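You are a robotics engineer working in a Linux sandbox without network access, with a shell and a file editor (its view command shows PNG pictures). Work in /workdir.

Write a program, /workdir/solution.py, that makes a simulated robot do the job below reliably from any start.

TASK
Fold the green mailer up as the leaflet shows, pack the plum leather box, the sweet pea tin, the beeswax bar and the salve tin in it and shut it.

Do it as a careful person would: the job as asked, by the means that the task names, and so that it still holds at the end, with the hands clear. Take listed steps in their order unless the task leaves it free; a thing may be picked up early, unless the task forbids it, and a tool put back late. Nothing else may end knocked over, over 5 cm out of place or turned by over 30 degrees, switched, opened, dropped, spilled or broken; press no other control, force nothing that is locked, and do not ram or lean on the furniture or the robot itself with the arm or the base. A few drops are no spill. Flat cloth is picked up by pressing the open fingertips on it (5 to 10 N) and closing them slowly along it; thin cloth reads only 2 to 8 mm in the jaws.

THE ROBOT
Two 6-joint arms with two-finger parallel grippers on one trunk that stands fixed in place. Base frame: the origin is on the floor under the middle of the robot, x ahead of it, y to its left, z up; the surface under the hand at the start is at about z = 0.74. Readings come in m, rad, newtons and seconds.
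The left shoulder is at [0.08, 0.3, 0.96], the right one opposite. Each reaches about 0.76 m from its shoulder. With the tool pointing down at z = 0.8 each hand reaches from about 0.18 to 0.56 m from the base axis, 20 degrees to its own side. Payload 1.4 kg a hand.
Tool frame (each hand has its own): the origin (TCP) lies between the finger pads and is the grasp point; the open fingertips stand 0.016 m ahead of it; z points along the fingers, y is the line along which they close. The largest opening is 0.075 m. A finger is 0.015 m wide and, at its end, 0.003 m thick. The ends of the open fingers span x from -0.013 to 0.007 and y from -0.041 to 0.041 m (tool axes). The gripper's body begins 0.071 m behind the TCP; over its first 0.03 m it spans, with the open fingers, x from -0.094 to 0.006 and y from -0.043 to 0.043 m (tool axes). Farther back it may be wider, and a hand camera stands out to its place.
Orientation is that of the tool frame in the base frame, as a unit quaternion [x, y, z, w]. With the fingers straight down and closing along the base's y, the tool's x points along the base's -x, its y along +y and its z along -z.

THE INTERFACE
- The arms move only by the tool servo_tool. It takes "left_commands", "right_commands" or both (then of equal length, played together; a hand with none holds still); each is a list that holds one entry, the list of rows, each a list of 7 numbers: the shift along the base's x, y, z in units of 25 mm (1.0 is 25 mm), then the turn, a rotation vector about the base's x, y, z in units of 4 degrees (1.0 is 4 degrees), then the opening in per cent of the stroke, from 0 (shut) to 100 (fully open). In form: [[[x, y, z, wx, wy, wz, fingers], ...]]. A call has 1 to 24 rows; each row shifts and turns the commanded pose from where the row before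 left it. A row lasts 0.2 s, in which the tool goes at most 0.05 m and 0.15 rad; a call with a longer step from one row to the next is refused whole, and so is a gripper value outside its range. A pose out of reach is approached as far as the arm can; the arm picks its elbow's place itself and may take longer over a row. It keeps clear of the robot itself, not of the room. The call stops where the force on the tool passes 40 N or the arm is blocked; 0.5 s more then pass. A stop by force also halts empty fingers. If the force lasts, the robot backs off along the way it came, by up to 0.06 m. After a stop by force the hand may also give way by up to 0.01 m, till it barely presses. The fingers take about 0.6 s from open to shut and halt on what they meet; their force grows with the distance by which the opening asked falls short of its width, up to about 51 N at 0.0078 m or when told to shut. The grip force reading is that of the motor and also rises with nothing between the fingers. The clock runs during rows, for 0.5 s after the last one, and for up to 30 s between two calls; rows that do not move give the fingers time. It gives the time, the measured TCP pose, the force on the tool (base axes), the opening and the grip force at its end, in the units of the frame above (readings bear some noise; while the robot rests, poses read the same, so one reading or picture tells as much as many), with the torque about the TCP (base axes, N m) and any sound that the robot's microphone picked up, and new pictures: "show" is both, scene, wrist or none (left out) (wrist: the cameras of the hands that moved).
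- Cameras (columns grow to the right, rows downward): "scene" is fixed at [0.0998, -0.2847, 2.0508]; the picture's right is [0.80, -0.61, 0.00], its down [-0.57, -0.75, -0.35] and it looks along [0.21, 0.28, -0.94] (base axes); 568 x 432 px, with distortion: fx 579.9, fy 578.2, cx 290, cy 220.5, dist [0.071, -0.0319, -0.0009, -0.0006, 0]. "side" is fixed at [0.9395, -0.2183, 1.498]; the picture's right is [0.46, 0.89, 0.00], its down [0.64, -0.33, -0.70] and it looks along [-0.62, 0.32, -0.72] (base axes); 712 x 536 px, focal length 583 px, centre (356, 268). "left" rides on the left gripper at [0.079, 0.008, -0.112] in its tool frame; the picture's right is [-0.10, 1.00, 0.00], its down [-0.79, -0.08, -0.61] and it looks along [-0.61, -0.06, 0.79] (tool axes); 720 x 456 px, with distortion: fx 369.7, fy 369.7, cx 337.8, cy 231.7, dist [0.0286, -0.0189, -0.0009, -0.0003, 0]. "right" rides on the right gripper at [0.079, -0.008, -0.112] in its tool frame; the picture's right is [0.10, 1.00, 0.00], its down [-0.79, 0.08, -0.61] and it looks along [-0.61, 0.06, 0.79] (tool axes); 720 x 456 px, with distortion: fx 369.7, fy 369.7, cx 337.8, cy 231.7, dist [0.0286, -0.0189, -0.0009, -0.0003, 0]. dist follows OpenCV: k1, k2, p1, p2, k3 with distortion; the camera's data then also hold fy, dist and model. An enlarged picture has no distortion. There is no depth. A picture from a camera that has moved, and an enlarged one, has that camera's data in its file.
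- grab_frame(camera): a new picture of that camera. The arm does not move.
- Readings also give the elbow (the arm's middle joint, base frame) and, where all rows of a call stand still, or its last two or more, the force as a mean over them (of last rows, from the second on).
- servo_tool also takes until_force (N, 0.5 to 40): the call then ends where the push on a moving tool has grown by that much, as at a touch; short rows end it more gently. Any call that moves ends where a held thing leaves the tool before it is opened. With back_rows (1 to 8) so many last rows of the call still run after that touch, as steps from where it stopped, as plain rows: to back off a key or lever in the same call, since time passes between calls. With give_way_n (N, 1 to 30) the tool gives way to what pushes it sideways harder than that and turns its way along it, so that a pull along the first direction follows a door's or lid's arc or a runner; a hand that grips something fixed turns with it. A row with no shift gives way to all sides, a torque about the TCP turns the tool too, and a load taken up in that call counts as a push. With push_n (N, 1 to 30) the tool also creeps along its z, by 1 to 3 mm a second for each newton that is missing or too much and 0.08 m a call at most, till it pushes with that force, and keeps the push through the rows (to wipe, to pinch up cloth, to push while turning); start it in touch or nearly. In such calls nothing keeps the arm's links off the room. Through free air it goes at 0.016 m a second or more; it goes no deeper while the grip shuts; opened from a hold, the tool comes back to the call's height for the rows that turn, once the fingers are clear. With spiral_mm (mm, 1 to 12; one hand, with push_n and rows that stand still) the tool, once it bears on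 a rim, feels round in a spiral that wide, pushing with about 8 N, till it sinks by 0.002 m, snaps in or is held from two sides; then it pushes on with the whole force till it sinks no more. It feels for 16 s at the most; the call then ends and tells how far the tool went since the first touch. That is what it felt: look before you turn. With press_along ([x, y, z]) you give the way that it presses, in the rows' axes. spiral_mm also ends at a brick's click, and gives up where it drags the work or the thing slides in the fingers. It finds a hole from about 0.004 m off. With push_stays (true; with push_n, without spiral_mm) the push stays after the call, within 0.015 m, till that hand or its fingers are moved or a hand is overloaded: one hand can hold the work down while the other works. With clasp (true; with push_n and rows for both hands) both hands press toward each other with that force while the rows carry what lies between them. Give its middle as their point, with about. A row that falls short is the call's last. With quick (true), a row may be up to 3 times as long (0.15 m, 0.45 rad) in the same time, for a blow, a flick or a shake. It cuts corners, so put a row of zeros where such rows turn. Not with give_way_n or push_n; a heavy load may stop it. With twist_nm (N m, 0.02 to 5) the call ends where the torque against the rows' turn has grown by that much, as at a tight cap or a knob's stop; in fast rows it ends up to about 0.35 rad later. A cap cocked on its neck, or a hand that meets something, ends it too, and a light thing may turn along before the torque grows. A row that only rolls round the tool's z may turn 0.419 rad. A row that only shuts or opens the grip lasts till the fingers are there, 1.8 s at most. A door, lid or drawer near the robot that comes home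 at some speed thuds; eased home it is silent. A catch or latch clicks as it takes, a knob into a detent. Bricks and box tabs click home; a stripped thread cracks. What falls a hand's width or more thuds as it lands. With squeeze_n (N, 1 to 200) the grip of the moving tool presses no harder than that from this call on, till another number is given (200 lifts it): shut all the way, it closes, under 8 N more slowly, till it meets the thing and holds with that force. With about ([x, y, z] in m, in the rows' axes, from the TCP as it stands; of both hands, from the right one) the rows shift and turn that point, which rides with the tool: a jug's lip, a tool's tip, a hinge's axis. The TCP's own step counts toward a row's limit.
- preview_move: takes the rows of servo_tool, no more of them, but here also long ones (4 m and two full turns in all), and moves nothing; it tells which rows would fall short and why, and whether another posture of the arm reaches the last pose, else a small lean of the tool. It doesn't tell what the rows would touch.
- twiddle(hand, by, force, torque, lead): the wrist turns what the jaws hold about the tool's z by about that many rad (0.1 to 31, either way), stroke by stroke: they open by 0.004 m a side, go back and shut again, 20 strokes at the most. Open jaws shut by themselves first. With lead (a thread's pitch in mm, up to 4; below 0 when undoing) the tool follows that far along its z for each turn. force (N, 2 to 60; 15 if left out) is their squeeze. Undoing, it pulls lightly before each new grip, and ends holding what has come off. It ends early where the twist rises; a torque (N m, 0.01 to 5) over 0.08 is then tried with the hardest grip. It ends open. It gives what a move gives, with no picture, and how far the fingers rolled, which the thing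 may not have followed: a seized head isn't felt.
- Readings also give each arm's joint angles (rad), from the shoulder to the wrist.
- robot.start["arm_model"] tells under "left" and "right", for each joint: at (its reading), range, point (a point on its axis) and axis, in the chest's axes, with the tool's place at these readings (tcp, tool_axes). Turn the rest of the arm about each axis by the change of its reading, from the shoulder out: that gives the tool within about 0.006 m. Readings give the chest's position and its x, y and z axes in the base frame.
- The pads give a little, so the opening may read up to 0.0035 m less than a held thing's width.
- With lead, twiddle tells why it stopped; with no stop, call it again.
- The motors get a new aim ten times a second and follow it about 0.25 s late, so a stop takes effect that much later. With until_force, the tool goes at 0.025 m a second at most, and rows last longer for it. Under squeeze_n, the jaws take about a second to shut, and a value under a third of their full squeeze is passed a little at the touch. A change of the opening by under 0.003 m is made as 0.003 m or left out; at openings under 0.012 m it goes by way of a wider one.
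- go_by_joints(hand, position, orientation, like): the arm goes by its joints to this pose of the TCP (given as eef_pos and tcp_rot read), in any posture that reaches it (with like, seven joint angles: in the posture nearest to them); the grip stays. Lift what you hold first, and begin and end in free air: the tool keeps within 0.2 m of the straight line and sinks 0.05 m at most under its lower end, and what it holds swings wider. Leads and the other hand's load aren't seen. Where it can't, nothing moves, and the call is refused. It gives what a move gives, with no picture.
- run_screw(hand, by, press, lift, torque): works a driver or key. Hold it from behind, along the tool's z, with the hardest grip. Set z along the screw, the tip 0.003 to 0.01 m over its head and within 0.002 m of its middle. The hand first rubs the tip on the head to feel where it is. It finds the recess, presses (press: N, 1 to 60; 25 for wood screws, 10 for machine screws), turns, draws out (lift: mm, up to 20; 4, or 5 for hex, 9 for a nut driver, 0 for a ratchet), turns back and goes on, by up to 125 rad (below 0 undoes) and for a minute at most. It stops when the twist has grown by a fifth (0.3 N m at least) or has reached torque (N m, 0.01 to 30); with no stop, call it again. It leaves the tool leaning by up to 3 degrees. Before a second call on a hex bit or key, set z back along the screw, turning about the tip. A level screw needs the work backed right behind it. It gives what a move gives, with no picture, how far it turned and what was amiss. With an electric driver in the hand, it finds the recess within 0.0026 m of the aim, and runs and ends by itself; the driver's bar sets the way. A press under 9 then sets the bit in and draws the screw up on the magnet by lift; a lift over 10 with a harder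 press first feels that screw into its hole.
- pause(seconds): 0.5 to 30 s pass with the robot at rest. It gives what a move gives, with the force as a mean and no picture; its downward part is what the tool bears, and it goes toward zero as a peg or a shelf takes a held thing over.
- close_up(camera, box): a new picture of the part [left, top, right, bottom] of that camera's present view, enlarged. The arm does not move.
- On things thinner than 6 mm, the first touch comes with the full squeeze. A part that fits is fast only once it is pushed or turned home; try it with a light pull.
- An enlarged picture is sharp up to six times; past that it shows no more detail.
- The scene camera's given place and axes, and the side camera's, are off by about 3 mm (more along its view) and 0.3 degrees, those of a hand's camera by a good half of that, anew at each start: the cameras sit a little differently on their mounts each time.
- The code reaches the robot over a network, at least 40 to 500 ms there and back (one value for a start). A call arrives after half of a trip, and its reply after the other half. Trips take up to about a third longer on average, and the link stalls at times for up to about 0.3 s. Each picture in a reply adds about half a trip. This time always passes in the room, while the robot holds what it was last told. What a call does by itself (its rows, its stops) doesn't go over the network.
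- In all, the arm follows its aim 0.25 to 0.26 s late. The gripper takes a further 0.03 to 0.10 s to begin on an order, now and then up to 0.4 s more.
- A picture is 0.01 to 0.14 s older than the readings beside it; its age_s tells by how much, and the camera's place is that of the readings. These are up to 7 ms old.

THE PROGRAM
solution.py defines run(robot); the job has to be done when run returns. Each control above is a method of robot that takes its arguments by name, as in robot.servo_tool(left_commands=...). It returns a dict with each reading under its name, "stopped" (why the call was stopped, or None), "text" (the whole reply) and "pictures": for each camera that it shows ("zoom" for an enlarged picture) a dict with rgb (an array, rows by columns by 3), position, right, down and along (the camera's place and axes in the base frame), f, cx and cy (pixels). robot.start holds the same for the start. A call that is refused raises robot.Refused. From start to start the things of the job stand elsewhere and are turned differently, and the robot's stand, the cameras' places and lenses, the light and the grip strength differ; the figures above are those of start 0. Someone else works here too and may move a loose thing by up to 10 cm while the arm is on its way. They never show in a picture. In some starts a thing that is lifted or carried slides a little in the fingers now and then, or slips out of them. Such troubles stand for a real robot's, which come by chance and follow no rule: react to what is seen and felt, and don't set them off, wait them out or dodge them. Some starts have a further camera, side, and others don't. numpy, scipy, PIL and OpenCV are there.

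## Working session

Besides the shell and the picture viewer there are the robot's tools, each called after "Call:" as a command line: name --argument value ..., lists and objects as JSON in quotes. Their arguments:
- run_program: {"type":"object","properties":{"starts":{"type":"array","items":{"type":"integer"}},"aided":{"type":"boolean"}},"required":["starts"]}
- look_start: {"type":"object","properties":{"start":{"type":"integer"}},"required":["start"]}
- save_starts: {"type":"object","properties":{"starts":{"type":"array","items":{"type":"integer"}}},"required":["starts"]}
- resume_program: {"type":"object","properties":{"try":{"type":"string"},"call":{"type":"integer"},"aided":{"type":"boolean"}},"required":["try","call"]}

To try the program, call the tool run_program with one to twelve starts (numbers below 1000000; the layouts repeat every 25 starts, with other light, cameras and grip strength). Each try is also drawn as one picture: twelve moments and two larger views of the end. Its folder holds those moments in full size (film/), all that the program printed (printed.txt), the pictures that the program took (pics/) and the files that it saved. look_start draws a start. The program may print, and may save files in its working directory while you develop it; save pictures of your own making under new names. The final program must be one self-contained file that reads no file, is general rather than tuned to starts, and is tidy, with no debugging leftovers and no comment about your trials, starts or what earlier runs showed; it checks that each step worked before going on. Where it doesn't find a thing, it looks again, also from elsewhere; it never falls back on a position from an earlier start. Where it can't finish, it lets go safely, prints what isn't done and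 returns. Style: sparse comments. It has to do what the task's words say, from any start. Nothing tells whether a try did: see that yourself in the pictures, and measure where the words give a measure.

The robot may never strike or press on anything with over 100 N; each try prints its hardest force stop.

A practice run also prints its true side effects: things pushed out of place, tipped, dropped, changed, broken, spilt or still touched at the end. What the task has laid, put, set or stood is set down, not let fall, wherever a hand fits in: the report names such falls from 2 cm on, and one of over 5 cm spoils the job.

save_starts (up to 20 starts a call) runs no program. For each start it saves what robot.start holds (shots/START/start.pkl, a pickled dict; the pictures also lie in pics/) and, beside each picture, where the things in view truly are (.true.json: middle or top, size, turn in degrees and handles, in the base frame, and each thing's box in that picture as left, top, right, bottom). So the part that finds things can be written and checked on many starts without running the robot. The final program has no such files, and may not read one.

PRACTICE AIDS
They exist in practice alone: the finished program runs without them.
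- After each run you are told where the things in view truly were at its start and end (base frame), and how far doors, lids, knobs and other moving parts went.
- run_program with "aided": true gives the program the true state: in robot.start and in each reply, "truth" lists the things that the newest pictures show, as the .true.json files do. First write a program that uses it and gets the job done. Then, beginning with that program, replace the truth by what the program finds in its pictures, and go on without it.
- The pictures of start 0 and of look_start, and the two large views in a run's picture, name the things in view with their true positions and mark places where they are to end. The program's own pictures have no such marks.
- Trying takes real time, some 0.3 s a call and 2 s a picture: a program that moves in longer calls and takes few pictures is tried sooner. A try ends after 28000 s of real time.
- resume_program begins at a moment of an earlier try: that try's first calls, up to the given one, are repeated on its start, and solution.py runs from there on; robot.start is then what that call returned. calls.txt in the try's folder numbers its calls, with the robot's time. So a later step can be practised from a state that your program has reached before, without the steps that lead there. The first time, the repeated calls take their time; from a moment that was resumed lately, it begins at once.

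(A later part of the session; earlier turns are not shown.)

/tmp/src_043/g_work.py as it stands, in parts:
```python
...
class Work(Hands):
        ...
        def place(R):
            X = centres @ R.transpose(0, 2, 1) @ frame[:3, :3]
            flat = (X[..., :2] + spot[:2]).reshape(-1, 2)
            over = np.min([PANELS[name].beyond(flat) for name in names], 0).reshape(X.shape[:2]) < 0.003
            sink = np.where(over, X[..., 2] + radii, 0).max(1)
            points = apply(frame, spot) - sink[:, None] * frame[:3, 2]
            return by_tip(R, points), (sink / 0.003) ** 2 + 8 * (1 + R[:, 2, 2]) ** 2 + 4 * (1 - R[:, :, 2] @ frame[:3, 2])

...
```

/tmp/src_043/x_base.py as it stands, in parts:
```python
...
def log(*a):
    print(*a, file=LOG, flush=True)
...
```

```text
truly, at the start (base frame, m): green mailer middle [0.319, 0.061, 0.741], turned -69.0 degrees; plum leather box middle [0.522, -0.255, 0.749], turned -166.0 degrees; green mailer inside top [0.323, 0.062, 0.743], turned -69.0 degrees; sweet pea tin middle [0.455, 0.411, 0.748], turned -174.0 degrees; beeswax bar middle [0.373, 0.315, 0.748], turned -177.0 degrees; salve tin middle [0.298, -0.231, 0.749], turned -136.0 degrees; green mailer left back ear middle [0.364, 0.222, 0.741], turned to 0.0 degrees (shut 90.0, open 0.0); green mailer left lid wing middle [0.463, 0.247, 0.741], turned to 0.0 degrees (shut 90.0, open 0.0); green mailer right front ear middle [0.274, -0.101, 0.741], turned to -0.0 degrees (shut 90.0, open 0.0); green mailer left outer wall middle [0.268, 0.194, 0.741], turned to 0.0 degrees (shut 90.0, open 0.0); green mailer left wall top middle [0.255, 0.229, 0.741], turned to 0.0 degrees (shut 90.0, open 0.0); green mailer right outer wall middle [0.369, -0.072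, 0.741], turned to 0.0 degrees (shut 90.0, open 0.0); green mailer right wall top middle [0.382, -0.107, 0.741], turned to 0.0 degrees (shut 90.0, open 0.0); green mailer left inner wall middle [0.242, 0.263, 0.741], turned to 0.0 degrees (shut 90.0, open 0.0); green mailer right inner wall middle [0.396, -0.142, 0.741], turned to 0.0 degrees (shut 90.0, open 0.0); green mailer back wall middle [0.413, 0.096, 0.741], turned to -0.0 degrees (shut 90.0, open 0.0)
truly, at the end (base frame, m): green mailer middle [0.384, 0.056, 0.741], turned -90.0 degrees; plum leather box middle [0.522, -0.255, 0.749], turned -166.0 degrees; green mailer inside top [0.388, 0.056, 0.743], turned -90.0 degrees; sweet pea tin middle [0.455, 0.411, 0.748], turned -174.0 degrees; beeswax bar middle [0.358, 0.371, 0.748], turned 180.0 degrees; salve tin middle [0.298, -0.231, 0.749], turned -136.0 degrees; green mailer left lid wing middle [0.486, 0.178, 0.871], turned to 1.3 degrees (shut 90.0, open 0.0); green mailer left front ear middle [0.321, 0.164, 0.786], turned to 83.8 degrees (shut 90.0, open 0.0); green mailer left back ear middle [0.431, 0.168, 0.781], turned to 76.3 degrees (shut 90.0, open 0.0); green mailer left wall top middle [0.384, 0.236, 0.742], turned to 0.3 degrees (shut 90.0, open 0.0); green mailer left inner wall middle [0.384, 0.272, 0.742], turned to 0.5 degrees (shut 90.0, open 0.0); green mailer left outer wall middle [0.384, 0.198, 0.742], turned to 0.2 degrees (shut 90.0, open 0.0); green mailer right inner wall middle [0.384, -0.114, 0.793], turned to 47.2 degrees (shut 90.0, open 0.0); green mailer tuck flap middle [0.513, 0.056, 0.961], turned to -0.0 degrees (shut 90.0, open 0.0); green mailer lid middle [0.487, 0.056, 0.87], turned to -0.5 degrees (shut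 90.0, open 0.0); green mailer right wall top middle [0.384, -0.121, 0.757], turned to 47.4 degrees (shut 90.0, open 0.0)
truly, parts that move: green mailer left back ear turns from 90 (shut) to 0 (open) degrees: 0 at the start, -11.1 to 156.7 on the way, 76.3 at the end; green mailer left lid wing turns from 90 (shut) to 0 (open) degrees: 0 at the start, 0 to 1.6 on the way, 1.3 at the end; green mailer right front ear turns from 90 (shut) to 0 (open) degrees: -0 at the start, -0 to 167 on the way, 88.9 at the end; green mailer left outer wall turns from 90 (shut) to 0 (open) degrees: 0 at the start, -0.3 to 1.3 on the way, 0.2 at the end; green mailer left wall top turns from 90 (shut) to 0 (open) degrees: 0 at the start, 0 to 1.1 on the way, 0.3 at the end; green mailer right outer wall turns from 90 (shut) to 0 (open) degrees: 0 at the start, -0.3 to 74.2 on the way, 11 at the end; green mailer right wall top turns from 90 (shut) to 0 (open) degrees: 0 at the start, 0 to 89.6 on the way, 47.4 at the end; green mailer left inner wall turns from 90 (shut) to 0 (open) degrees: 0 at the start, 0 to 1.2 on the way, 0.5 at the end
Could not fold the back wall at this try: there is no clear way for the hands
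Could not fold the right side at this try: a hand was held up (stopped in row 11 (right hand): the arm was blocked (hand on something outside); the commanded pose is now the measured one)

start 112: the program ran to its end; ended at 955 s after 556 calls; force stops 0; side effects: none; picture: runs/043_start112/film.png
truly, at the start (base frame, m): green mailer middle [0.347, -0.072, 0.741], turned -74.0 degrees; plum leather box middle [0.36, -0.452, 0.749], turned -127.0 degrees; green mailer inside top [0.351, -0.071, 0.743], turned -74.0 degrees; sweet pea tin middle [0.424, 0.213, 0.748], turned 4.0 degrees; beeswax bar middle [0.284, 0.252, 0.748], turned -172.0 degrees; salve tin middle [0.527, -0.305, 0.749], turned 82.0 degrees; green mailer left wall top middle [0.297, 0.101, 0.741], turned to 0.0 degrees (shut 90.0, open 0.0); green mailer left outer wall middle [0.307, 0.065, 0.741], turned to 0.0 degrees (shut 90.0, open 0.0); green mailer right outer wall middle [0.387, -0.208, 0.741], turned to 0.0 degrees (shut 90.0, open 0.0); green mailer right wall top middle [0.397, -0.244, 0.741], turned to 0.0 degrees (shut 90.0, open 0.0); green mailer left inner wall middle [0.286, 0.136, 0.741], turned to 0.0 degrees (shut 90.0, open 0.0); green mailer right front ear middle [0.29, -0.229, 0.741], turned to -0.0 degrees (shut 90.0, open 0.0); green mailer right inner wall middle [0.408, -0.28, 0.741], turned to 0.0 degrees (shut 90.0, open 0.0); green mailer left back ear middle [0.404, 0.086, 0.741], turned to 0.0 degrees (shut 90.0, open 0.0); green mailer left front ear middle [0.214, 0.03, 0.741], turned to -0.0 degrees (shut 90.0, open 0.0); green mailer right back ear middle [0.48, -0.173, 0.741], turned to 0.0 degrees (shut 90.0, open 0.0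)
truly, at the end (base frame, m): green mailer middle [0.397, -0.007, 0.741], turned -89.0 degrees; plum leather box middle [0.398, -0.07, 0.752], turned -1.0 degrees; green mailer inside top [0.401, -0.007, 0.743], turned -89.0 degrees; sweet pea tin middle [0.373, 0.003, 0.751], turned 89.0 degrees; beeswax bar middle [0.396, 0.063, 0.751], turned -180.0 degrees; salve tin middle [0.428, 0.0, 0.752], turned 103.0 degrees; green mailer front wall middle [0.33, -0.008, 0.775], turned to 89.3 degrees (shut 90.0, open 0.0); green mailer tuck flap middle [0.333, -0.008, 0.774], turned to 88.7 degrees (shut 90.0, open 0.0); green mailer back wall middle [0.463, -0.006, 0.776], turned to 91.1 degrees (shut 90.0, open 0.0); green mailer right back ear middle [0.435, -0.111, 0.774], turned to 89.6 degrees (shut 90.0, open 0.0); green mailer lid middle [0.398, -0.007, 0.807], turned to 91.0 degrees (shut 90.0, open 0.0); green mailer right front ear middle [0.362, -0.112, 0.775], turned to 89.6 degrees (shut 90.0, open 0.0); green mailer right lid wing middle [0.399, -0.103, 0.782], turned to 90.8 degrees (shut 90.0, open 0.0); green mailer right inner wall middle [0.399, -0.108, 0.777], turned to 97.8 degrees (shut 90.0, open 0.0); green mailer right wall top middle [0.399, -0.112, 0.81], turned to 81.5 degrees (shut 90.0, open 0.0); green mailer right outer wall middle [0.399, -0.115, 0.776], turned to 89.7 degrees (shut 90.0, open 0.0)
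truly, parts that move: green mailer left wall top turns from 90 (shut) to 0 (open) degrees: 0 at the start, 0 to 96 on the way, 89 at the end; green mailer left outer wall turns from 90 (shut) to 0 (open) degrees: 0 at the start, -0.2 to 90.4 on the way, 89.6 at the end; green mailer right outer wall turns from 90 (shut) to 0 (open) degrees: 0 at the start, 0 to 90.1 on the way, 89.7 at the end; green mailer right wall top turns from 90 (shut) to 0 (open) degrees: 0 at the start, 0 to 96.1 on the way, 81.5 at the end; green mailer left inner wall turns from 90 (shut) to 0 (open) degrees: 0 at the start, 0 to 111.3 on the way, 90.4 at the end; green mailer right front ear turns from 90 (shut) to 0 (open) degrees: -0 at the start, -0 to 168.1 on the way, 89.6 at the end; green mailer right inner wall turns from 90 (shut) to 0 (open) degrees: 0 at the start, -0.1 to 106.8 on the way, 97.8 at the end; green mailer left back ear turns from 90 (shut) to 0 (open) degrees: 0 at the start, -13.6 to 163.9 on the way, 89.6 at the end
Could not pack item 2 of 4 at this try: a hand was held up (stopped in row 14 (right hand): the held thing left the tool; the commanded pose is now the measured one)
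Could not pack item 2 of 4 at this try: a hand was held up (stopped in row 6 (right hand): the held thing left the tool; the commanded pose is now the measured one)
Could not pack item 4 of 4 at this try: a hand was held up (stopped in row 10 (left hand): the held thing left the tool; the commanded pose is now the measured one)
Could not shut the lid at this try: a hand was held up (out of reach)

start 114: the program ran to its end; ended at 984 s after 541 calls; force stops 0; side effects: gift box lid is still touched; picture: runs/043_start114/film.png
truly, at the start (base frame, m): green mailer middle [0.333, 0.052, 0.741], turned -88.0 degrees; plum leather box middle [0.317, -0.329, 0.749], turned 122.0 degrees; green mailer inside top [0.337, 0.052, 0.743], turned -88.0 degrees; sweet pea tin middle [0.579, 0.372, 0.748], turned -21.0 degrees; beeswax bar middle [0.232, 0.354, 0.748], turned 130.0 degrees; salve tin middle [0.21, -0.199, 0.749], turned 7.0 degrees; green mailer right outer wall middle [0.338, -0.09, 0.741], turned to 0.0 degrees (shut 90.0, open 0.0); green mailer right wall top middle [0.339, -0.128, 0.741], turned to 0.0 degrees (shut 90.0, open 0.0); green mailer right inner wall middle [0.34, -0.164, 0.741], turned to 0.0 degrees (shut 90.0, open 0.0); green mailer right front ear middle [0.238, -0.086, 0.741], turned to -0.0 degrees (shut 90.0, open 0.0); green mailer right back ear middle [0.437, -0.079, 0.741], turned to 0.0 degrees (shut 90.0, open 0.0); green mailer left outer wall middle [0.328, 0.195, 0.741], turned to 0.0 degrees (shut 90.0, open 0.0); green mailer left front ear middle [0.229, 0.183, 0.741], turned to -0.0 degrees (shut 90.0, open 0.0); green mailer left wall top middle [0.326, 0.232, 0.741], turned to 0.0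 degrees (shut 90.0, open 0.0); green mailer front wall middle [0.233, 0.049, 0.741], turned to 0.0 degrees (shut 90.0, open 0.0); green mailer left inner wall middle [0.325, 0.269, 0.741], turned to 0.0 degrees (shut 90.0, open 0.0)
truly, at the end (base frame, m): green mailer middle [0.394, -0.002, 0.741], turned -86.0 degrees; plum leather box middle [0.399, -0.068, 0.752], turned -175.0 degrees; green mailer inside top [0.398, -0.002, 0.743], turned -86.0 degrees; sweet pea tin middle [0.37, 0.005, 0.751], turned -87.0 degrees; beeswax bar middle [0.385, 0.067, 0.751], turned -177.0 degrees; salve tin middle [0.419, 0.005, 0.752], turned -20.0 degrees; green mailer tuck flap middle [0.312, -0.007, 0.804], turned to 59.5 degrees (shut 90.0, open 0.0); green mailer back wall middle [0.46, 0.002, 0.776], turned to 91.1 degrees (shut 90.0, open 0.0); green mailer front wall middle [0.328, -0.006, 0.775], turned to 91.0 degrees (shut 90.0, open 0.0); green mailer left back ear middle [0.423, 0.105, 0.774], turned to 89.6 degrees (shut 90.0, open 0.0); green mailer lid middle [0.395, -0.002, 0.819], turned to 80.7 degrees (shut 90.0, open 0.0); green mailer left front ear middle [0.352, 0.101, 0.774], turned to 89.6 degrees (shut 90.0, open 0.0); green mailer left lid wing middle [0.384, 0.095, 0.794], turned to 89.8 degrees (shut 90.0, open 0.0); green mailer left wall top middle [0.387, 0.103, 0.81], turned to 88.4 degrees (shut 90.0, open 0.0); green mailer left inner wall middle [0.388, 0.099, 0.776], turned to 91.0 degrees (shut 90.0, open 0.0); green mailer left outer wall middle [0.387, 0.106, 0.776], turned to 89.6 degrees (shut 90.0, open 0.0)
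truly, parts that move: green mailer right outer wall turns from 90 (shut) to 0 (open) degrees: 0 at the start, -0.9 to 90.1 on the way, 89.6 at the end; green mailer right wall top turns from 90 (shut) to 0 (open) degrees: 0 at the start, -0.2 to 96.3 on the way, 89 at the end; green mailer right inner wall turns from 90 (shut) to 0 (open) degrees: 0 at the start, -0.1 to 109.1 on the way, 90.4 at the end; green mailer right front ear turns from 90 (shut) to 0 (open) degrees: -0 at the start, -0.1 to 171.4 on the way, 89.6 at the end; green mailer right back ear turns from 90 (shut) to 0 (open) degrees: 0 at the start, -10.9 to 157.9 on the way, 89.6 at the end; green mailer left outer wall turns from 90 (shut) to 0 (open) degrees: 0 at the start, -0.5 to 90.3 on the way, 89.6 at the end; green mailer left front ear turns from 90 (shut) to 0 (open) degrees: -0 at the start, -0 to 164.9 on the way, 89.6 at the end; green mailer left wall top turns from 90 (shut) to 0 (open) degrees: 0 at the start, 0 to 96 on the way, 88.4 at the end
Could not brace the walls at this try: no hand can get at the ears
Could not brace the walls at this try: no hand can get at the ears
Could not shut the lid at this try: a hand was held up (out of reach)
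Could not shut the lid at this try: a hand was held up (out of reach)
Could not shut the lid at this try: a hand was held up (out of reach)

start 115: the program ran to its end; ended at 419 s after 171 calls; force stops 0; side effects: none; picture: runs/043_start115/film.png
truly, at the start (base frame, m): green mailer middle [0.312, 0.016, 0.741], turned -66.0 degrees; plum leather box middle [0.332, -0.308, 0.749], turned -46.0 degrees; green mailer inside top [0.316, 0.018, 0.743], turned -66.0 degrees; sweet pea tin middle [0.444, 0.334, 0.748], turned -162.0 degrees; beeswax bar middle [0.338, 0.315, 0.748], turned 115.0 degrees; salve tin middle [0.437, -0.263, 0.749], turned -106.0 degrees; green mailer right front ear middle [0.276, -0.147, 0.741], turned to -0.0 degrees (shut 90.0, open 0.0); green mailer right outer wall middle [0.369, -0.114, 0.741], turned to 0.0 degrees (shut 90.0, open 0.0); green mailer right wall top middle [0.385, -0.148, 0.741], turned to 0.0 degrees (shut 90.0, open 0.0); green mailer right inner wall middle [0.399, -0.182, 0.741], turned to 0.0 degrees (shut 90.0, open 0.0); green mailer front wall middle [0.22, -0.024, 0.741], turned to 0.0 degrees (shut 90.0, open 0.0); green mailer right back ear middle [0.457, -0.067, 0.741], turned to 0.0 degrees (shut 90.0, open 0.0); green mailer left outer wall middle [0.255, 0.147, 0.741], turned to 0.0 degrees (shut 90.0, open 0.0); green mailer left wall top middle [0.24, 0.181, 0.741], turned to 0.0 degrees (shut 90.0, open 0.0); green mailer left back ear middle [0.349, 0.18, 0.741], turned to 0.0 degrees (shut 90.0, open 0.0); green mailer left inner wall middle [0.225, 0.215, 0.741], turned to 0.0 degrees (shut 90.0, open 0.0)
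truly, at the end (base frame, m): green mailer middle [0.411, -0.016, 0.741], turned -90.0 degrees; plum leather box middle [0.338, -0.331, 0.749], turned 0.0 degrees; green mailer inside top [0.415, -0.016, 0.743], turned -90.0 degrees; sweet pea tin middle [0.444, 0.334, 0.748], turned -162.0 degrees; beeswax bar middle [0.338, 0.315, 0.748], turned 115.0 degrees; salve tin middle [0.433, -0.333, 0.749], turned -122.0 degrees; green mailer right inner wall middle [0.411, -0.233, 0.742], turned to -0.1 degrees (shut 90.0, open 0.0); green mailer right front ear middle [0.346, -0.122, 0.786], turned to 89.2 degrees (shut 90.0, open 0.0); green mailer left inner wall middle [0.41, 0.2, 0.743], turned to 0.9 degrees (shut 90.0, open 0.0); green mailer right wall top middle [0.411, -0.196, 0.742], turned to 0.1 degrees (shut 90.0, open 0.0); green mailer left front ear middle [0.323, 0.119, 0.766], turned to 0.3 degrees (shut 90.0, open 0.0); green mailer left wall top middle [0.41, 0.164, 0.742], turned to 0.8 degrees (shut 90.0, open 0.0); green mailer right outer wall middle [0.411, -0.159, 0.742], turned to 0.2 degrees (shut 90.0, open 0.0); green mailer left outer wall middle [0.41, 0.126, 0.742], turned to 0.4 degrees (shut 90.0, open 0.0); green mailer right back ear middle [0.468, -0.125, 0.785], turned to 82.8 degrees (shut 90.0, open 0.0); green mailer right lid wing middle [0.544, -0.139, 0.858], turned to 0.3 degrees (shut 90.0, open 0.0)
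truly, parts that move: green mailer right front ear turns from 90 (shut) to 0 (open) degrees: -0 at the start, -0 to 163.7 on the way, 89.2 at the end; green mailer right outer wall turns from 90 (shut) to 0 (open) degrees: 0 at the start, 0 to 0.7 on the way, 0.2 at the end; green mailer right wall top turns from 90 (shut) to 0 (open) degrees: 0 at the start, 0 to 0.2 on the way, 0.1 at the end; green mailer right inner wall turns from 90 (shut) to 0 (open) degrees: 0 at the start, -0.2 to 0 on the way, -0.1 at the end; green mailer front wall turns from 90 (shut) to 0 (open) degrees: 0 at the start, 0 to 86 on the way, 49.5 at the end; green mailer right back ear turns from 90 (shut) to 0 (open) degrees: 0 at the start, -11.9 to 152.8 on the way, 82.8 at the end; green mailer left outer wall turns from 90 (shut) to 0 (open) degrees: 0 at the start, -0.6 to 0.7 on the way, 0.4 at the end; green mailer left wall top turns from 90 (shut) to 0 (open) degrees: 0 at the start, 0 to 1 on the way, 0.8 at the end
Could not raise the back wall at this try: there is no clear way for the hands
Could not raise the back wall at this try: there is no clear way for the hands
Could not raise the back wall at this try: there is no clear way for the hands
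Could not raise the back wall at this try: there is no clear way for the hands
Could not raise the back wall at this try: there is no clear way for the hands

start 118: the program ran to its end; ended at 850 s after 508 calls; force stops 1, the hardest at 40 N; side effects: none; picture: runs/043_start118/film.png
truly, at the start (base frame, m): green mailer middle [0.419, 0.033, 0.741], turned -102.0 degrees; plum leather box middle [0.56, -0.261, 0.749], turned -110.0 degrees; green mailer inside top [0.423, 0.032, 0.743], turned -102.0 degrees; sweet pea tin middle [0.478, 0.374, 0.748], turned -166.0 degrees; beeswax bar middle [0.609, 0.247, 0.748], turned -179.0 degrees; salve tin middle [0.387, -0.279, 0.749], turned -42.0 degrees; green mailer left front ear middle [0.351, 0.186, 0.741], turned to -0.0 degrees (shut 90.0, open 0.0); green mailer right front ear middle [0.293, -0.078, 0.741], turned to -0.0 degrees (shut 90.0, open 0.0); green mailer right wall top middle [0.381, -0.143, 0.741], turned to 0.0 degrees (shut 90.0, open 0.0); green mailer right inner wall middle [0.373, -0.179, 0.741], turned to 0.0 degrees (shut 90.0, open 0.0); green mailer right outer wall middle [0.389, -0.106, 0.741], turned to 0.0 degrees (shut 90.0, open 0.0); green mailer left outer wall middle [0.45, 0.172, 0.741], turned to 0.0 degrees (shut 90.0, open 0.0); green mailer left wall top middle [0.458, 0.208, 0.741], turned to 0.0 degrees (shut 90.0, open 0.0); green mailer front wall middle [0.321, 0.054, 0.741], turned to 0.0 degrees (shut 90.0, open 0.0); green mailer left inner wall middle [0.466, 0.244, 0.741], turned to 0.0 degrees (shut 90.0, open 0.0); green mailer right back ear middle [0.487, -0.12, 0.741], turned to 0.0 degrees (shut 90.0, open 0.0)
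truly, at the end (base frame, m): green mailer middle [0.43, 0.064, 0.741], turned -92.0 degrees; plum leather box middle [0.56, -0.261, 0.749], turned -110.0 degrees; green mailer inside top [0.434, 0.064, 0.743], turned -92.0 degrees; sweet pea tin middle [0.478, 0.374, 0.748], turned -166.0 degrees; beeswax bar middle [0.607, 0.247, 0.748], turned -180.0 degrees; salve tin middle [0.387, -0.279, 0.749], turned -42.0 degrees; green mailer left inner wall middle [0.434, 0.223, 0.79], turned to 38.7 degrees (shut 90.0, open 0.0); green mailer left lid wing middle [0.478, 0.176, 0.875], turned to 51.8 degrees (shut 90.0, open 0.0); green mailer left front ear middle [0.396, 0.174, 0.774], turned to 83.0 degrees (shut 90.0, open 0.0); green mailer left wall top middle [0.435, 0.24, 0.758], turned to 71.1 degrees (shut 90.0, open 0.0); green mailer left outer wall middle [0.434, 0.206, 0.748], turned to 10.8 degrees (shut 90.0, open 0.0); green mailer left back ear middle [0.469, 0.171, 0.774], turned to 84.2 degrees (shut 90.0, open 0.0); green mailer right lid wing middle [0.493, -0.06, 0.876], turned to -0.6 degrees (shut 90.0, open 0.0); green mailer front wall middle [0.364, 0.066, 0.775], turned to 90.4 degrees (shut 90.0, open 0.0); green mailer right wall top middle [0.427, -0.041, 0.81], turned to 88.2 degrees (shut 90.0, open 0.0); green mailer tuck flap middle [0.494, 0.063, 0.97], turned to -0.0 degrees (shut 90.0, open 0.0)
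truly, parts that move: green mailer left front ear turns from 90 (shut) to 0 (open) degrees: -0 at the start, -0 to 165.2 on the way, 83 at the end; green mailer right front ear turns from 90 (shut) to 0 (open) degrees: -0 at the start, -0 to 158.5 on the way, 89.6 at the end; green mailer right wall top turns from 90 (shut) to 0 (open) degrees: 0 at the start, -0.1 to 97.3 on the way, 88.2 at the end; green mailer right inner wall turns from 90 (shut) to 0 (open) degrees: 0 at the start, -1.6 to 106.6 on the way, 91.2 at the end; green mailer right outer wall turns from 90 (shut) to 0 (open) degrees: 0 at the start, -0.4 to 90.3 on the way, 89.6 at the end; green mailer left outer wall turns from 90 (shut) to 0 (open) degrees: 0 at the start, -0.8 to 89.3 on the way, 10.8 at the end; green mailer left wall top turns from 90 (shut) to 0 (open) degrees: 0 at the start, -0.9 to 136 on the way, 71.1 at the end; green mailer front wall turns from 90 (shut) to 0 (open) degrees: 0 at the start, -0.1 to 90.8 on the way, 90.4 at the end
Could not start the back wall at this try: the ear did not rise
Could not fold the left side at this try: a hand was held up (out of reach)
Could not fold the left side at this try: a hand was held up (stopped in row 13 (left hand): the force on the tool passed its limit at 40 N (the readings are from after the stop); the commanded pose is now the measured one)
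Could not lift the left side at this try: no hand can get at the side

start 119: the program ran to its end; ended at 903 s after 504 calls; force stops 0; side effects: gift box back is still touched; gift box flap is still touched; picture: runs/043_start119/film.png
truly, at the start (base frame, m): green mailer middle [0.34, -0.02, 0.741], turned -85.0 degrees; plum leather box middle [0.4, -0.347, 0.749], turned 37.0 degrees; green mailer inside top [0.344, -0.02, 0.743], turned -85.0 degrees; sweet pea tin middle [0.587, 0.211, 0.748], turned 174.0 degrees; beeswax bar middle [0.227, 0.244, 0.748], turned 76.0 degrees; salve tin middle [0.285, -0.382, 0.749], turned -154.0 degrees; green mailer left front ear middle [0.228, 0.105, 0.741], turned to -0.0 degrees (shut 90.0, open 0.0); green mailer front wall middle [0.24, -0.03, 0.741], turned to 0.0 degrees (shut 90.0, open 0.0); green mailer left outer wall middle [0.326, 0.122, 0.741], turned to 0.0 degrees (shut 90.0, open 0.0); green mailer left wall top middle [0.323, 0.159, 0.741], turned to 0.0 degrees (shut 90.0, open 0.0); green mailer right wall top middle [0.357, -0.199, 0.741], turned to 0.0 degrees (shut 90.0, open 0.0); green mailer right inner wall middle [0.36, -0.236, 0.741], turned to 0.0 degrees (shut 90.0, open 0.0); green mailer right outer wall middle [0.353, -0.162, 0.741], turned to 0.0 degrees (shut 90.0, open 0.0); green mailer left inner wall middle [0.319, 0.195, 0.741], turned to 0.0 degrees (shut 90.0, open 0.0); green mailer right front ear middle [0.254, -0.164, 0.741], turned to -0.0 degrees (shut 90.0, open 0.0); green mailer left back ear middle [0.426, 0.124, 0.741], turned to 0.0 degrees (shut 90.0, open 0.0)
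truly, at the end (base frame, m): green mailer middle [0.404, -0.009, 0.742], turned -87.0 degrees; plum leather box middle [0.404, -0.075, 0.752], turned 4.0 degrees; green mailer inside top [0.408, -0.009, 0.743], turned -87.0 degrees; sweet pea tin middle [0.379, 0.0, 0.752], turned -90.0 degrees; beeswax bar middle [0.399, 0.061, 0.752], turned 2.0 degrees; salve tin middle [0.43, -0.004, 0.752], turned -76.0 degrees; green mailer tuck flap middle [0.374, -0.01, 0.893], turned to 98.4 degrees (shut 90.0, open 0.0); green mailer left back ear middle [0.436, 0.098, 0.775], turned to 89.6 degrees (shut 90.0, open 0.0); green mailer back wall middle [0.471, -0.006, 0.776], turned to 88.7 degrees (shut 90.0, open 0.0); green mailer lid middle [0.434, -0.007, 0.862], turned to 37.1 degrees (shut 90.0, open 0.0); green mailer left inner wall middle [0.399, 0.093, 0.776], turned to 93.1 degrees (shut 90.0, open 0.0); green mailer left outer wall middle [0.399, 0.1, 0.776], turned to 89.6 degrees (shut 90.0, open 0.0); green mailer left lid wing middle [0.408, 0.089, 0.848], turned to 89.1 degrees (shut 90.0, open 0.0); green mailer left wall top middle [0.399, 0.096, 0.81], turned to 86.3 degrees (shut 90.0, open 0.0); green mailer left front ear middle [0.363, 0.095, 0.774], turned to 89.6 degrees (shut 90.0, open 0.0); green mailer right lid wing middle [0.417, -0.105, 0.848], turned to 90.0 degrees (shut 90.0, open 0.0)
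truly, parts that move: green mailer left front ear turns from 90 (shut) to 0 (open) degrees: -0 at the start, -0 to 167.4 on the way, 89.6 at the end; green mailer front wall turns from 90 (shut) to 0 (open) degrees: 0 at the start, 0 to 91.7 on the way, 90.6 at the end; green mailer left outer wall turns from 90 (shut) to 0 (open) degrees: 0 at the start, -0.1 to 90.3 on the way, 89.6 at the end; green mailer left wall top turns from 90 (shut) to 0 (open) degrees: 0 at the start, -0.1 to 96.6 on the way, 86.3 at the end; green mailer right wall top turns from 90 (shut) to 0 (open) degrees: 0 at the start, 0 to 96.2 on the way, 89.1 at the end; green mailer right inner wall turns from 90 (shut) to 0 (open) degrees: 0 at the start, 0 to 109.8 on the way, 90.3 at the end; green mailer right outer wall turns from 90 (shut) to 0 (open) degrees: 0 at the start, -0.7 to 90 on the way, 89.6 at the end; green mailer left inner wall turns from 90 (shut) to 0 (open) degrees: 0 at the start, -0.1 to 109.1 on the way, 93.1 at the end
Could not shut the lid at this try: a hand was held up (out of reach)
Could not shut the lid at this try: there is no clear way for the hands
Could not shut the lid at this try: there is no clear way for the hands
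Could not shut the lid at this try: there is no clear way for the hands

start 121: the program ran to its end; ended at 426 s after 203 calls; force stops 1, the hardest at 40 N; side effects: none; picture: runs/043_start121/film.png
truly, at the start (base frame, m): green mailer middle [0.363, -0.022, 0.741], turned -92.0 degrees; plum leather box middle [0.32, -0.372, 0.749], turned -61.0 degrees; green mailer inside top [0.367, -0.022, 0.743], turned -92.0 degrees; sweet pea tin middle [0.674, 0.209, 0.748], turned -10.0 degrees; beeswax bar middle [0.3, 0.339, 0.748], turned -36.0 degrees; salve tin middle [0.444, -0.362, 0.749], turned -3.0 degrees; green mailer left front ear middle [0.268, 0.116, 0.741], turned to -0.0 degrees (shut 90.0, open 0.0); green mailer left outer wall middle [0.367, 0.12, 0.741], turned to 0.0 degrees (shut 90.0, open 0.0); green mailer left wall top middle [0.368, 0.158, 0.741], turned to 0.0 degrees (shut 90.0, open 0.0); green mailer left inner wall middle [0.369, 0.195, 0.741], turned to 0.0 degrees (shut 90.0, open 0.0); green mailer front wall middle [0.263, -0.019, 0.741], turned to 0.0 degrees (shut 90.0, open 0.0); green mailer left back ear middle [0.466, 0.11, 0.741], turned to 0.0 degrees (shut 90.0, open 0.0); green mailer right front ear middle [0.26, -0.154, 0.741], turned to -0.0 degrees (shut 90.0, open 0.0); green mailer right wall top middle [0.358, -0.202, 0.741], turned to 0.0 degrees (shut 90.0, open 0.0); green mailer right outer wall middle [0.359, -0.164, 0.741], turned to 0.0 degrees (shut 90.0, open 0.0); green mailer right inner wall middle [0.357, -0.239, 0.741], turned to 0.0 degrees (shut 90.0, open 0.0)
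truly, at the end (base frame, m): green mailer middle [0.304, -0.006, 0.741], turned -90.0 degrees; plum leather box middle [0.32, -0.372, 0.749], turned -61.0 degrees; green mailer inside top [0.308, -0.006, 0.743], turned -90.0 degrees; sweet pea tin middle [0.674, 0.209, 0.748], turned -10.0 degrees; beeswax bar middle [0.3, 0.339, 0.748], turned -36.0 degrees; salve tin middle [0.444, -0.362, 0.749], turned -3.0 degrees; green mailer left inner wall middle [0.303, 0.211, 0.743], turned to 1.0 degrees (shut 90.0, open 0.0); green mailer left lid wing middle [0.399, 0.117, 0.872], turned to 1.3 degrees (shut 90.0, open 0.0); green mailer right lid wing middle [0.4, -0.128, 0.872], turned to 1.5 degrees (shut 90.0, open 0.0); green mailer left wall top middle [0.304, 0.174, 0.742], turned to 0.6 degrees (shut 90.0, open 0.0); green mailer right inner wall middle [0.305, -0.222, 0.742], turned to -0.2 degrees (shut 90.0, open 0.0); green mailer left back ear middle [0.376, 0.13, 0.774], turned to 5.3 degrees (shut 90.0, open 0.0); green mailer left outer wall middle [0.304, 0.137, 0.742], turned to 0.0 degrees (shut 90.0, open 0.0); green mailer right wall top middle [0.305, -0.185, 0.742], turned to 0.1 degrees (shut 90.0, open 0.0); green mailer right back ear middle [0.38, -0.14, 0.773], turned to 1.4 degrees (shut 90.0, open 0.0); green mailer right outer wall middle [0.305, -0.148, 0.741], turned to -0.0 degrees (shut 90.0, open 0.0)
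truly, parts that move: green mailer left front ear turns from 90 (shut) to 0 (open) degrees: -0 at the start, -0 to 0.1 on the way, 0.1 at the end; green mailer left outer wall turns from 90 (shut) to 0 (open) degrees: 0 at the start, -1.5 to 1.4 on the way, 0 at the end; green mailer left wall top turns from 90 (shut) to 0 (open) degrees: 0 at the start, -0.8 to 1.3 on the way, 0.6 at the end; green mailer left inner wall turns from 90 (shut) to 0 (open) degrees: 0 at the start, -0.7 to 1 on the way, 1 at the end; green mailer front wall turns from 90 (shut) to 0 (open) degrees: 0 at the start, 0 to 0.2 on the way, 0.2 at the end; green mailer left back ear turns from 90 (shut) to 0 (open) degrees: 0 at the start, -6.3 to 63.4 on the way, 5.3 at the end; green mailer right front ear turns from 90 (shut) to 0 (open) degrees: -0 at the start, -0 to 1.3 on the way, 1.2 at the end; green mailer right wall top turns from 90 (shut) to 0 (open) degrees: 0 at the start, 0 to 0.2 on the way, 0.1 at the end
Could not start the back wall at this try: the ear did not rise
Could not fold the back wall at this try: a hand was held up (stopped in row 21 (right hand): the force on the tool passed its limit at 40 N (the readings are from after the stop); the commanded pose is now the measured one)
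Could not start the front wall at this try: no hand can get at the front wall
Could not start the front wall at this try: no hand can get at the front wall
Could not start the front wall at this try: no hand can get at the front wall
Could not start the front wall at this try: no hand can get at the front wall
Could not start the front wall at this try: no hand can get at the front wall
```

```bash
cd /workdir
cat > sm.py <<'EOF'
"""sm.py RUN [from_step [to_step]] : steps with the last look of each;  -v: all lines"""
import sys,re
v='-v' in sys.argv; a=[x for x in sys.argv[1:] if x!='-v']; lo=int(a[1]) if len(a)>1 else 0; hi=int(a[2]) if len(a)>2 else 999 if len(a)<2 or not v else lo
def thin(l):
    l=re.sub(r' \S+:-?[012]\??(?= |$)','',l); l=re.sub(r' [LR](outer|top|inner):(88|89|90|91|92)\??(?= |$)','',l) if not v else l
    return re.sub(r'\s+',' ',l.replace(', ',',').replace('; the commanded pose is now the measured',''))[:200]
k=0; last=None; out=[]
for l in open(f'runs/{a[0]}/log.txt'):
    l=l.rstrip()
    if l.startswith('STEP'):
        if last and not v: out[-1]+=' => '+last
        last=None; k=int(l.split()[1])
        if lo<=k<=hi: out.append(thin(l[5:]) if v else re.sub(r' place.*','',l[5:]))
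    elif lo<=k<=hi and k:
        if v:
            if not l.startswith('CHECKP'): out.append('  '+thin(l))
        elif 'LOOK' in l: last=thin(re.sub(r'.*LOOK \[.*?\] \d+ ','',l))
        elif l.startswith(('TROUBLE','RESULT')): out[-1]+=' !!'+thin(l[8:])[:70]
if last and not v: out[-1]+=' => '+last
print('\n'.join(out))
EOF
python3 sm.py 043_start112
```

```text
1 find the mailer 1 => 17s dM [-3.6,0.7] -0.4
2 start the back wall 1 => 79s dM [-4.1,-1.5] -0.4 Lbe:15 back:25
3 fold the back wall 1 => 115s dM [-3.5,-0.9] -0.3 Rbe:-6 back:75
4 start the front wall 1 => 169s dM [-2.7,-1.7] -0.4 tilt1 Rbe:-6 Rfe:20 back:74(72) front:46(48)
5 stand the front wall up 1 => 197s dM [-3.2,-0.7] -0.2 Rbe:-6 Rfe:21 back:71 front:85
6 fold the right front ear 1 => 216s dM [-3.4,-0.8] -0.3 Rbe:-6 Rfe:89 back:71? front:86
7 fold the right back ear 1 => 236s dM [-3.3,-1.1] -0.4 Rbe:81 Rfe:89 back:59? front:86
8 raise the back wall 1 => 253s dM [-3.3,-1.1] -0.5 Rbe:81 Rfe:89? back:76 front:86
9 brace the walls 1 => 274s dM [-2.7,-1.2] -0.5 Rbe:78(81) Rfe:88 back:90 front:88
10 fold the left front ear 1 => 300s dM [-2.8,-1.2] -0.5 Lfe:87 Rbe:78(80) Rfe:89 back:90? front:88
11 fold the left back ear 1 => 318s dM [-3.2,-0.8] 0.1 Lbe:87 Lfe:84 Rbe:77(80) Rfe:89 back:90? front:88?
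12 lift the left side 1 => 338s dM [-3.1,-0.6] 0.0 Lbe:87? Lfe:86 Linner:11?(6) Louter:53?(21) Ltop:35?(10) Rbe:77(80) Rfe:89 back:91 front:88
13 fold the left side 1 => 372s dM [-3.4,-0.6] -0.4 Lbe:90(88) Lfe:90(87) Rbe:76 Rfe:88 back:91 front:88?
14 lift the right side 1 => 394s dM [-3.3,-0.8] -0.3 Lbe:90(88) Lfe:90(87) Rbe:76? Rfe:88 Rinner:12?(8) Router:47?(18) Rtop:41?(9) back:87 front:88
15 fold the right side 1 => 443s dM [-3.2,-1.0] 0.0 Lbe:90(88) Lfe:90(86) Rbe:90(81) Rfe:90 Rinner:100(90) Rtop:81(90) back:87? front:88?
16 centre the box 1 => 457s dM [-3.0,-0.8] -0.1 Lbe:90(88) Lfe:90?(87) Rbe:90(81) Rfe:90 Rinner:99(90) Rtop:81(90) back:89 front:89
17 pack item 1 of 4 1 => 493s dM [-3.4,-1.2] -0.5 Lbe:90(88) Lfe:90(87) Rbe:90(81) Rfe:90 Rinner:98(90) Rtop:81(90) back:89 front:89
18 pack item 2 of 4 1 !!Stopped('a hand was held up (stopped in row 14 (right hand): the held  => 529s dM [-3.0,-0.8] 0.4 Lbe:90?(88) Lfe:90(87) Rbe:90(81) Rfe:90 Rinner:98(90) Rtop:81(90) back:89 front:89
19 find the salve tin 1
20 pack item 2 of 4 2 !!Stopped('a hand was held up (stopped in row 6 (right hand): the held t => 555s dM [-3.1,-0.8] 0.4 Lbe:90?(87) Lfe:90?(87) Rbe:90(80) Rfe:90 Rinner:98(90) Rtop:81(90) back:89 front:89
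21 find the salve tin 2
22 pack item 2 of 4 3 => 583s dM [-2.5,-0.8] 0.3 Lbe:90(87) Lfe:90?(87) Rbe:90(80) Rfe:90 Rinner:98(90) Rtop:81(90) back:89 front:89
23 pack item 3 of 4 1 => 618s dM [-2.7,-1.2] 0.5 Lbe:90(87) Lfe:90(87) Rbe:90(80) Rfe:90 Rinner:98(90) Rtop:81(90) back:89 front:89
24 pack item 4 of 4 1
25 pack item 4 of 4 2 !!Stopped('a hand was held up (stopped in row 10 (left hand): the held t => 674s dM [-3.3,-1.0] 0.4 Lbe:90(87) Lfe:90(87) Rbe:90?(84) Rfe:90 Rinner:98(90) Rtop:81(90) back:89 front:89
26 find the beeswax bar 1
27 pack item 4 of 4 3 => 706s dM [-2.9,-1.2] 0.4 Lbe:90(87) Lfe:90 Rbe:90?(84) Rfe:90? Rinner:98?(90) Rtop:81?(90) back:89 front:89
28 check the contents 1 => 721s dM [-3.1,-1.3] 0.4 Lbe:90(87) Lfe:90 Rbe:90?(85) Rfe:90 Rinner:98(90) Rtop:81(90) back:89 front:89
29 centre the packed box 1
30 fold the tuck 1 => 763s dM [-3.4,-0.6] -0.5 Lbe:90?(86) Lfe:90? Rbe:90(84) Rfe:90(91) Rinner:99(90) Rtop:81(90) back:89 front:89 lid:-6?(1) tuck:50
31 fold the left wing 1 => 787s dM [-3.4,-0.3] 0.1 Lbe:90(87) Lfe:90? Lwing:92 Rbe:90(84) Rfe:90(91) Rinner:99(90) Rtop:82(90) back:89? front:89 lid:-6?(-0) tuck:50?
32 fold the right wing 1 => 833s dM [-3.6,-1.2] -0.2 Lbe:90(87) Lfe:90 Lwing:91 Rbe:90(85) Rfe:90?(91) Rinner:98?(90) Rtop:81(90) Rwing:91 back:89? front:89 lid:-7?(0) tuck:50?
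33 shut the lid 1 => 902s dM [-3.5,-1.4] -0.2 Lbe:90(87) Lfe:90 Lwing:91 Rbe:90? Rfe:90 Rinner:98(90) Rtop:82(90) Rwing:91 back:91 front:91 lid:52 tuck:59
34 shut the lid 2 !!Stopped('a hand was held up (out of reach)') !!one => 947s dM [-3.7,-0.9] 0.1 Lbe:90?(87) Lfe:90? Lwing:91? Rbe:90 Rfe:90 Rinner:98(90) Rtop:82(90) Rwing:91 back:91 front:89 lid:91(113) tuck:89(62)
```

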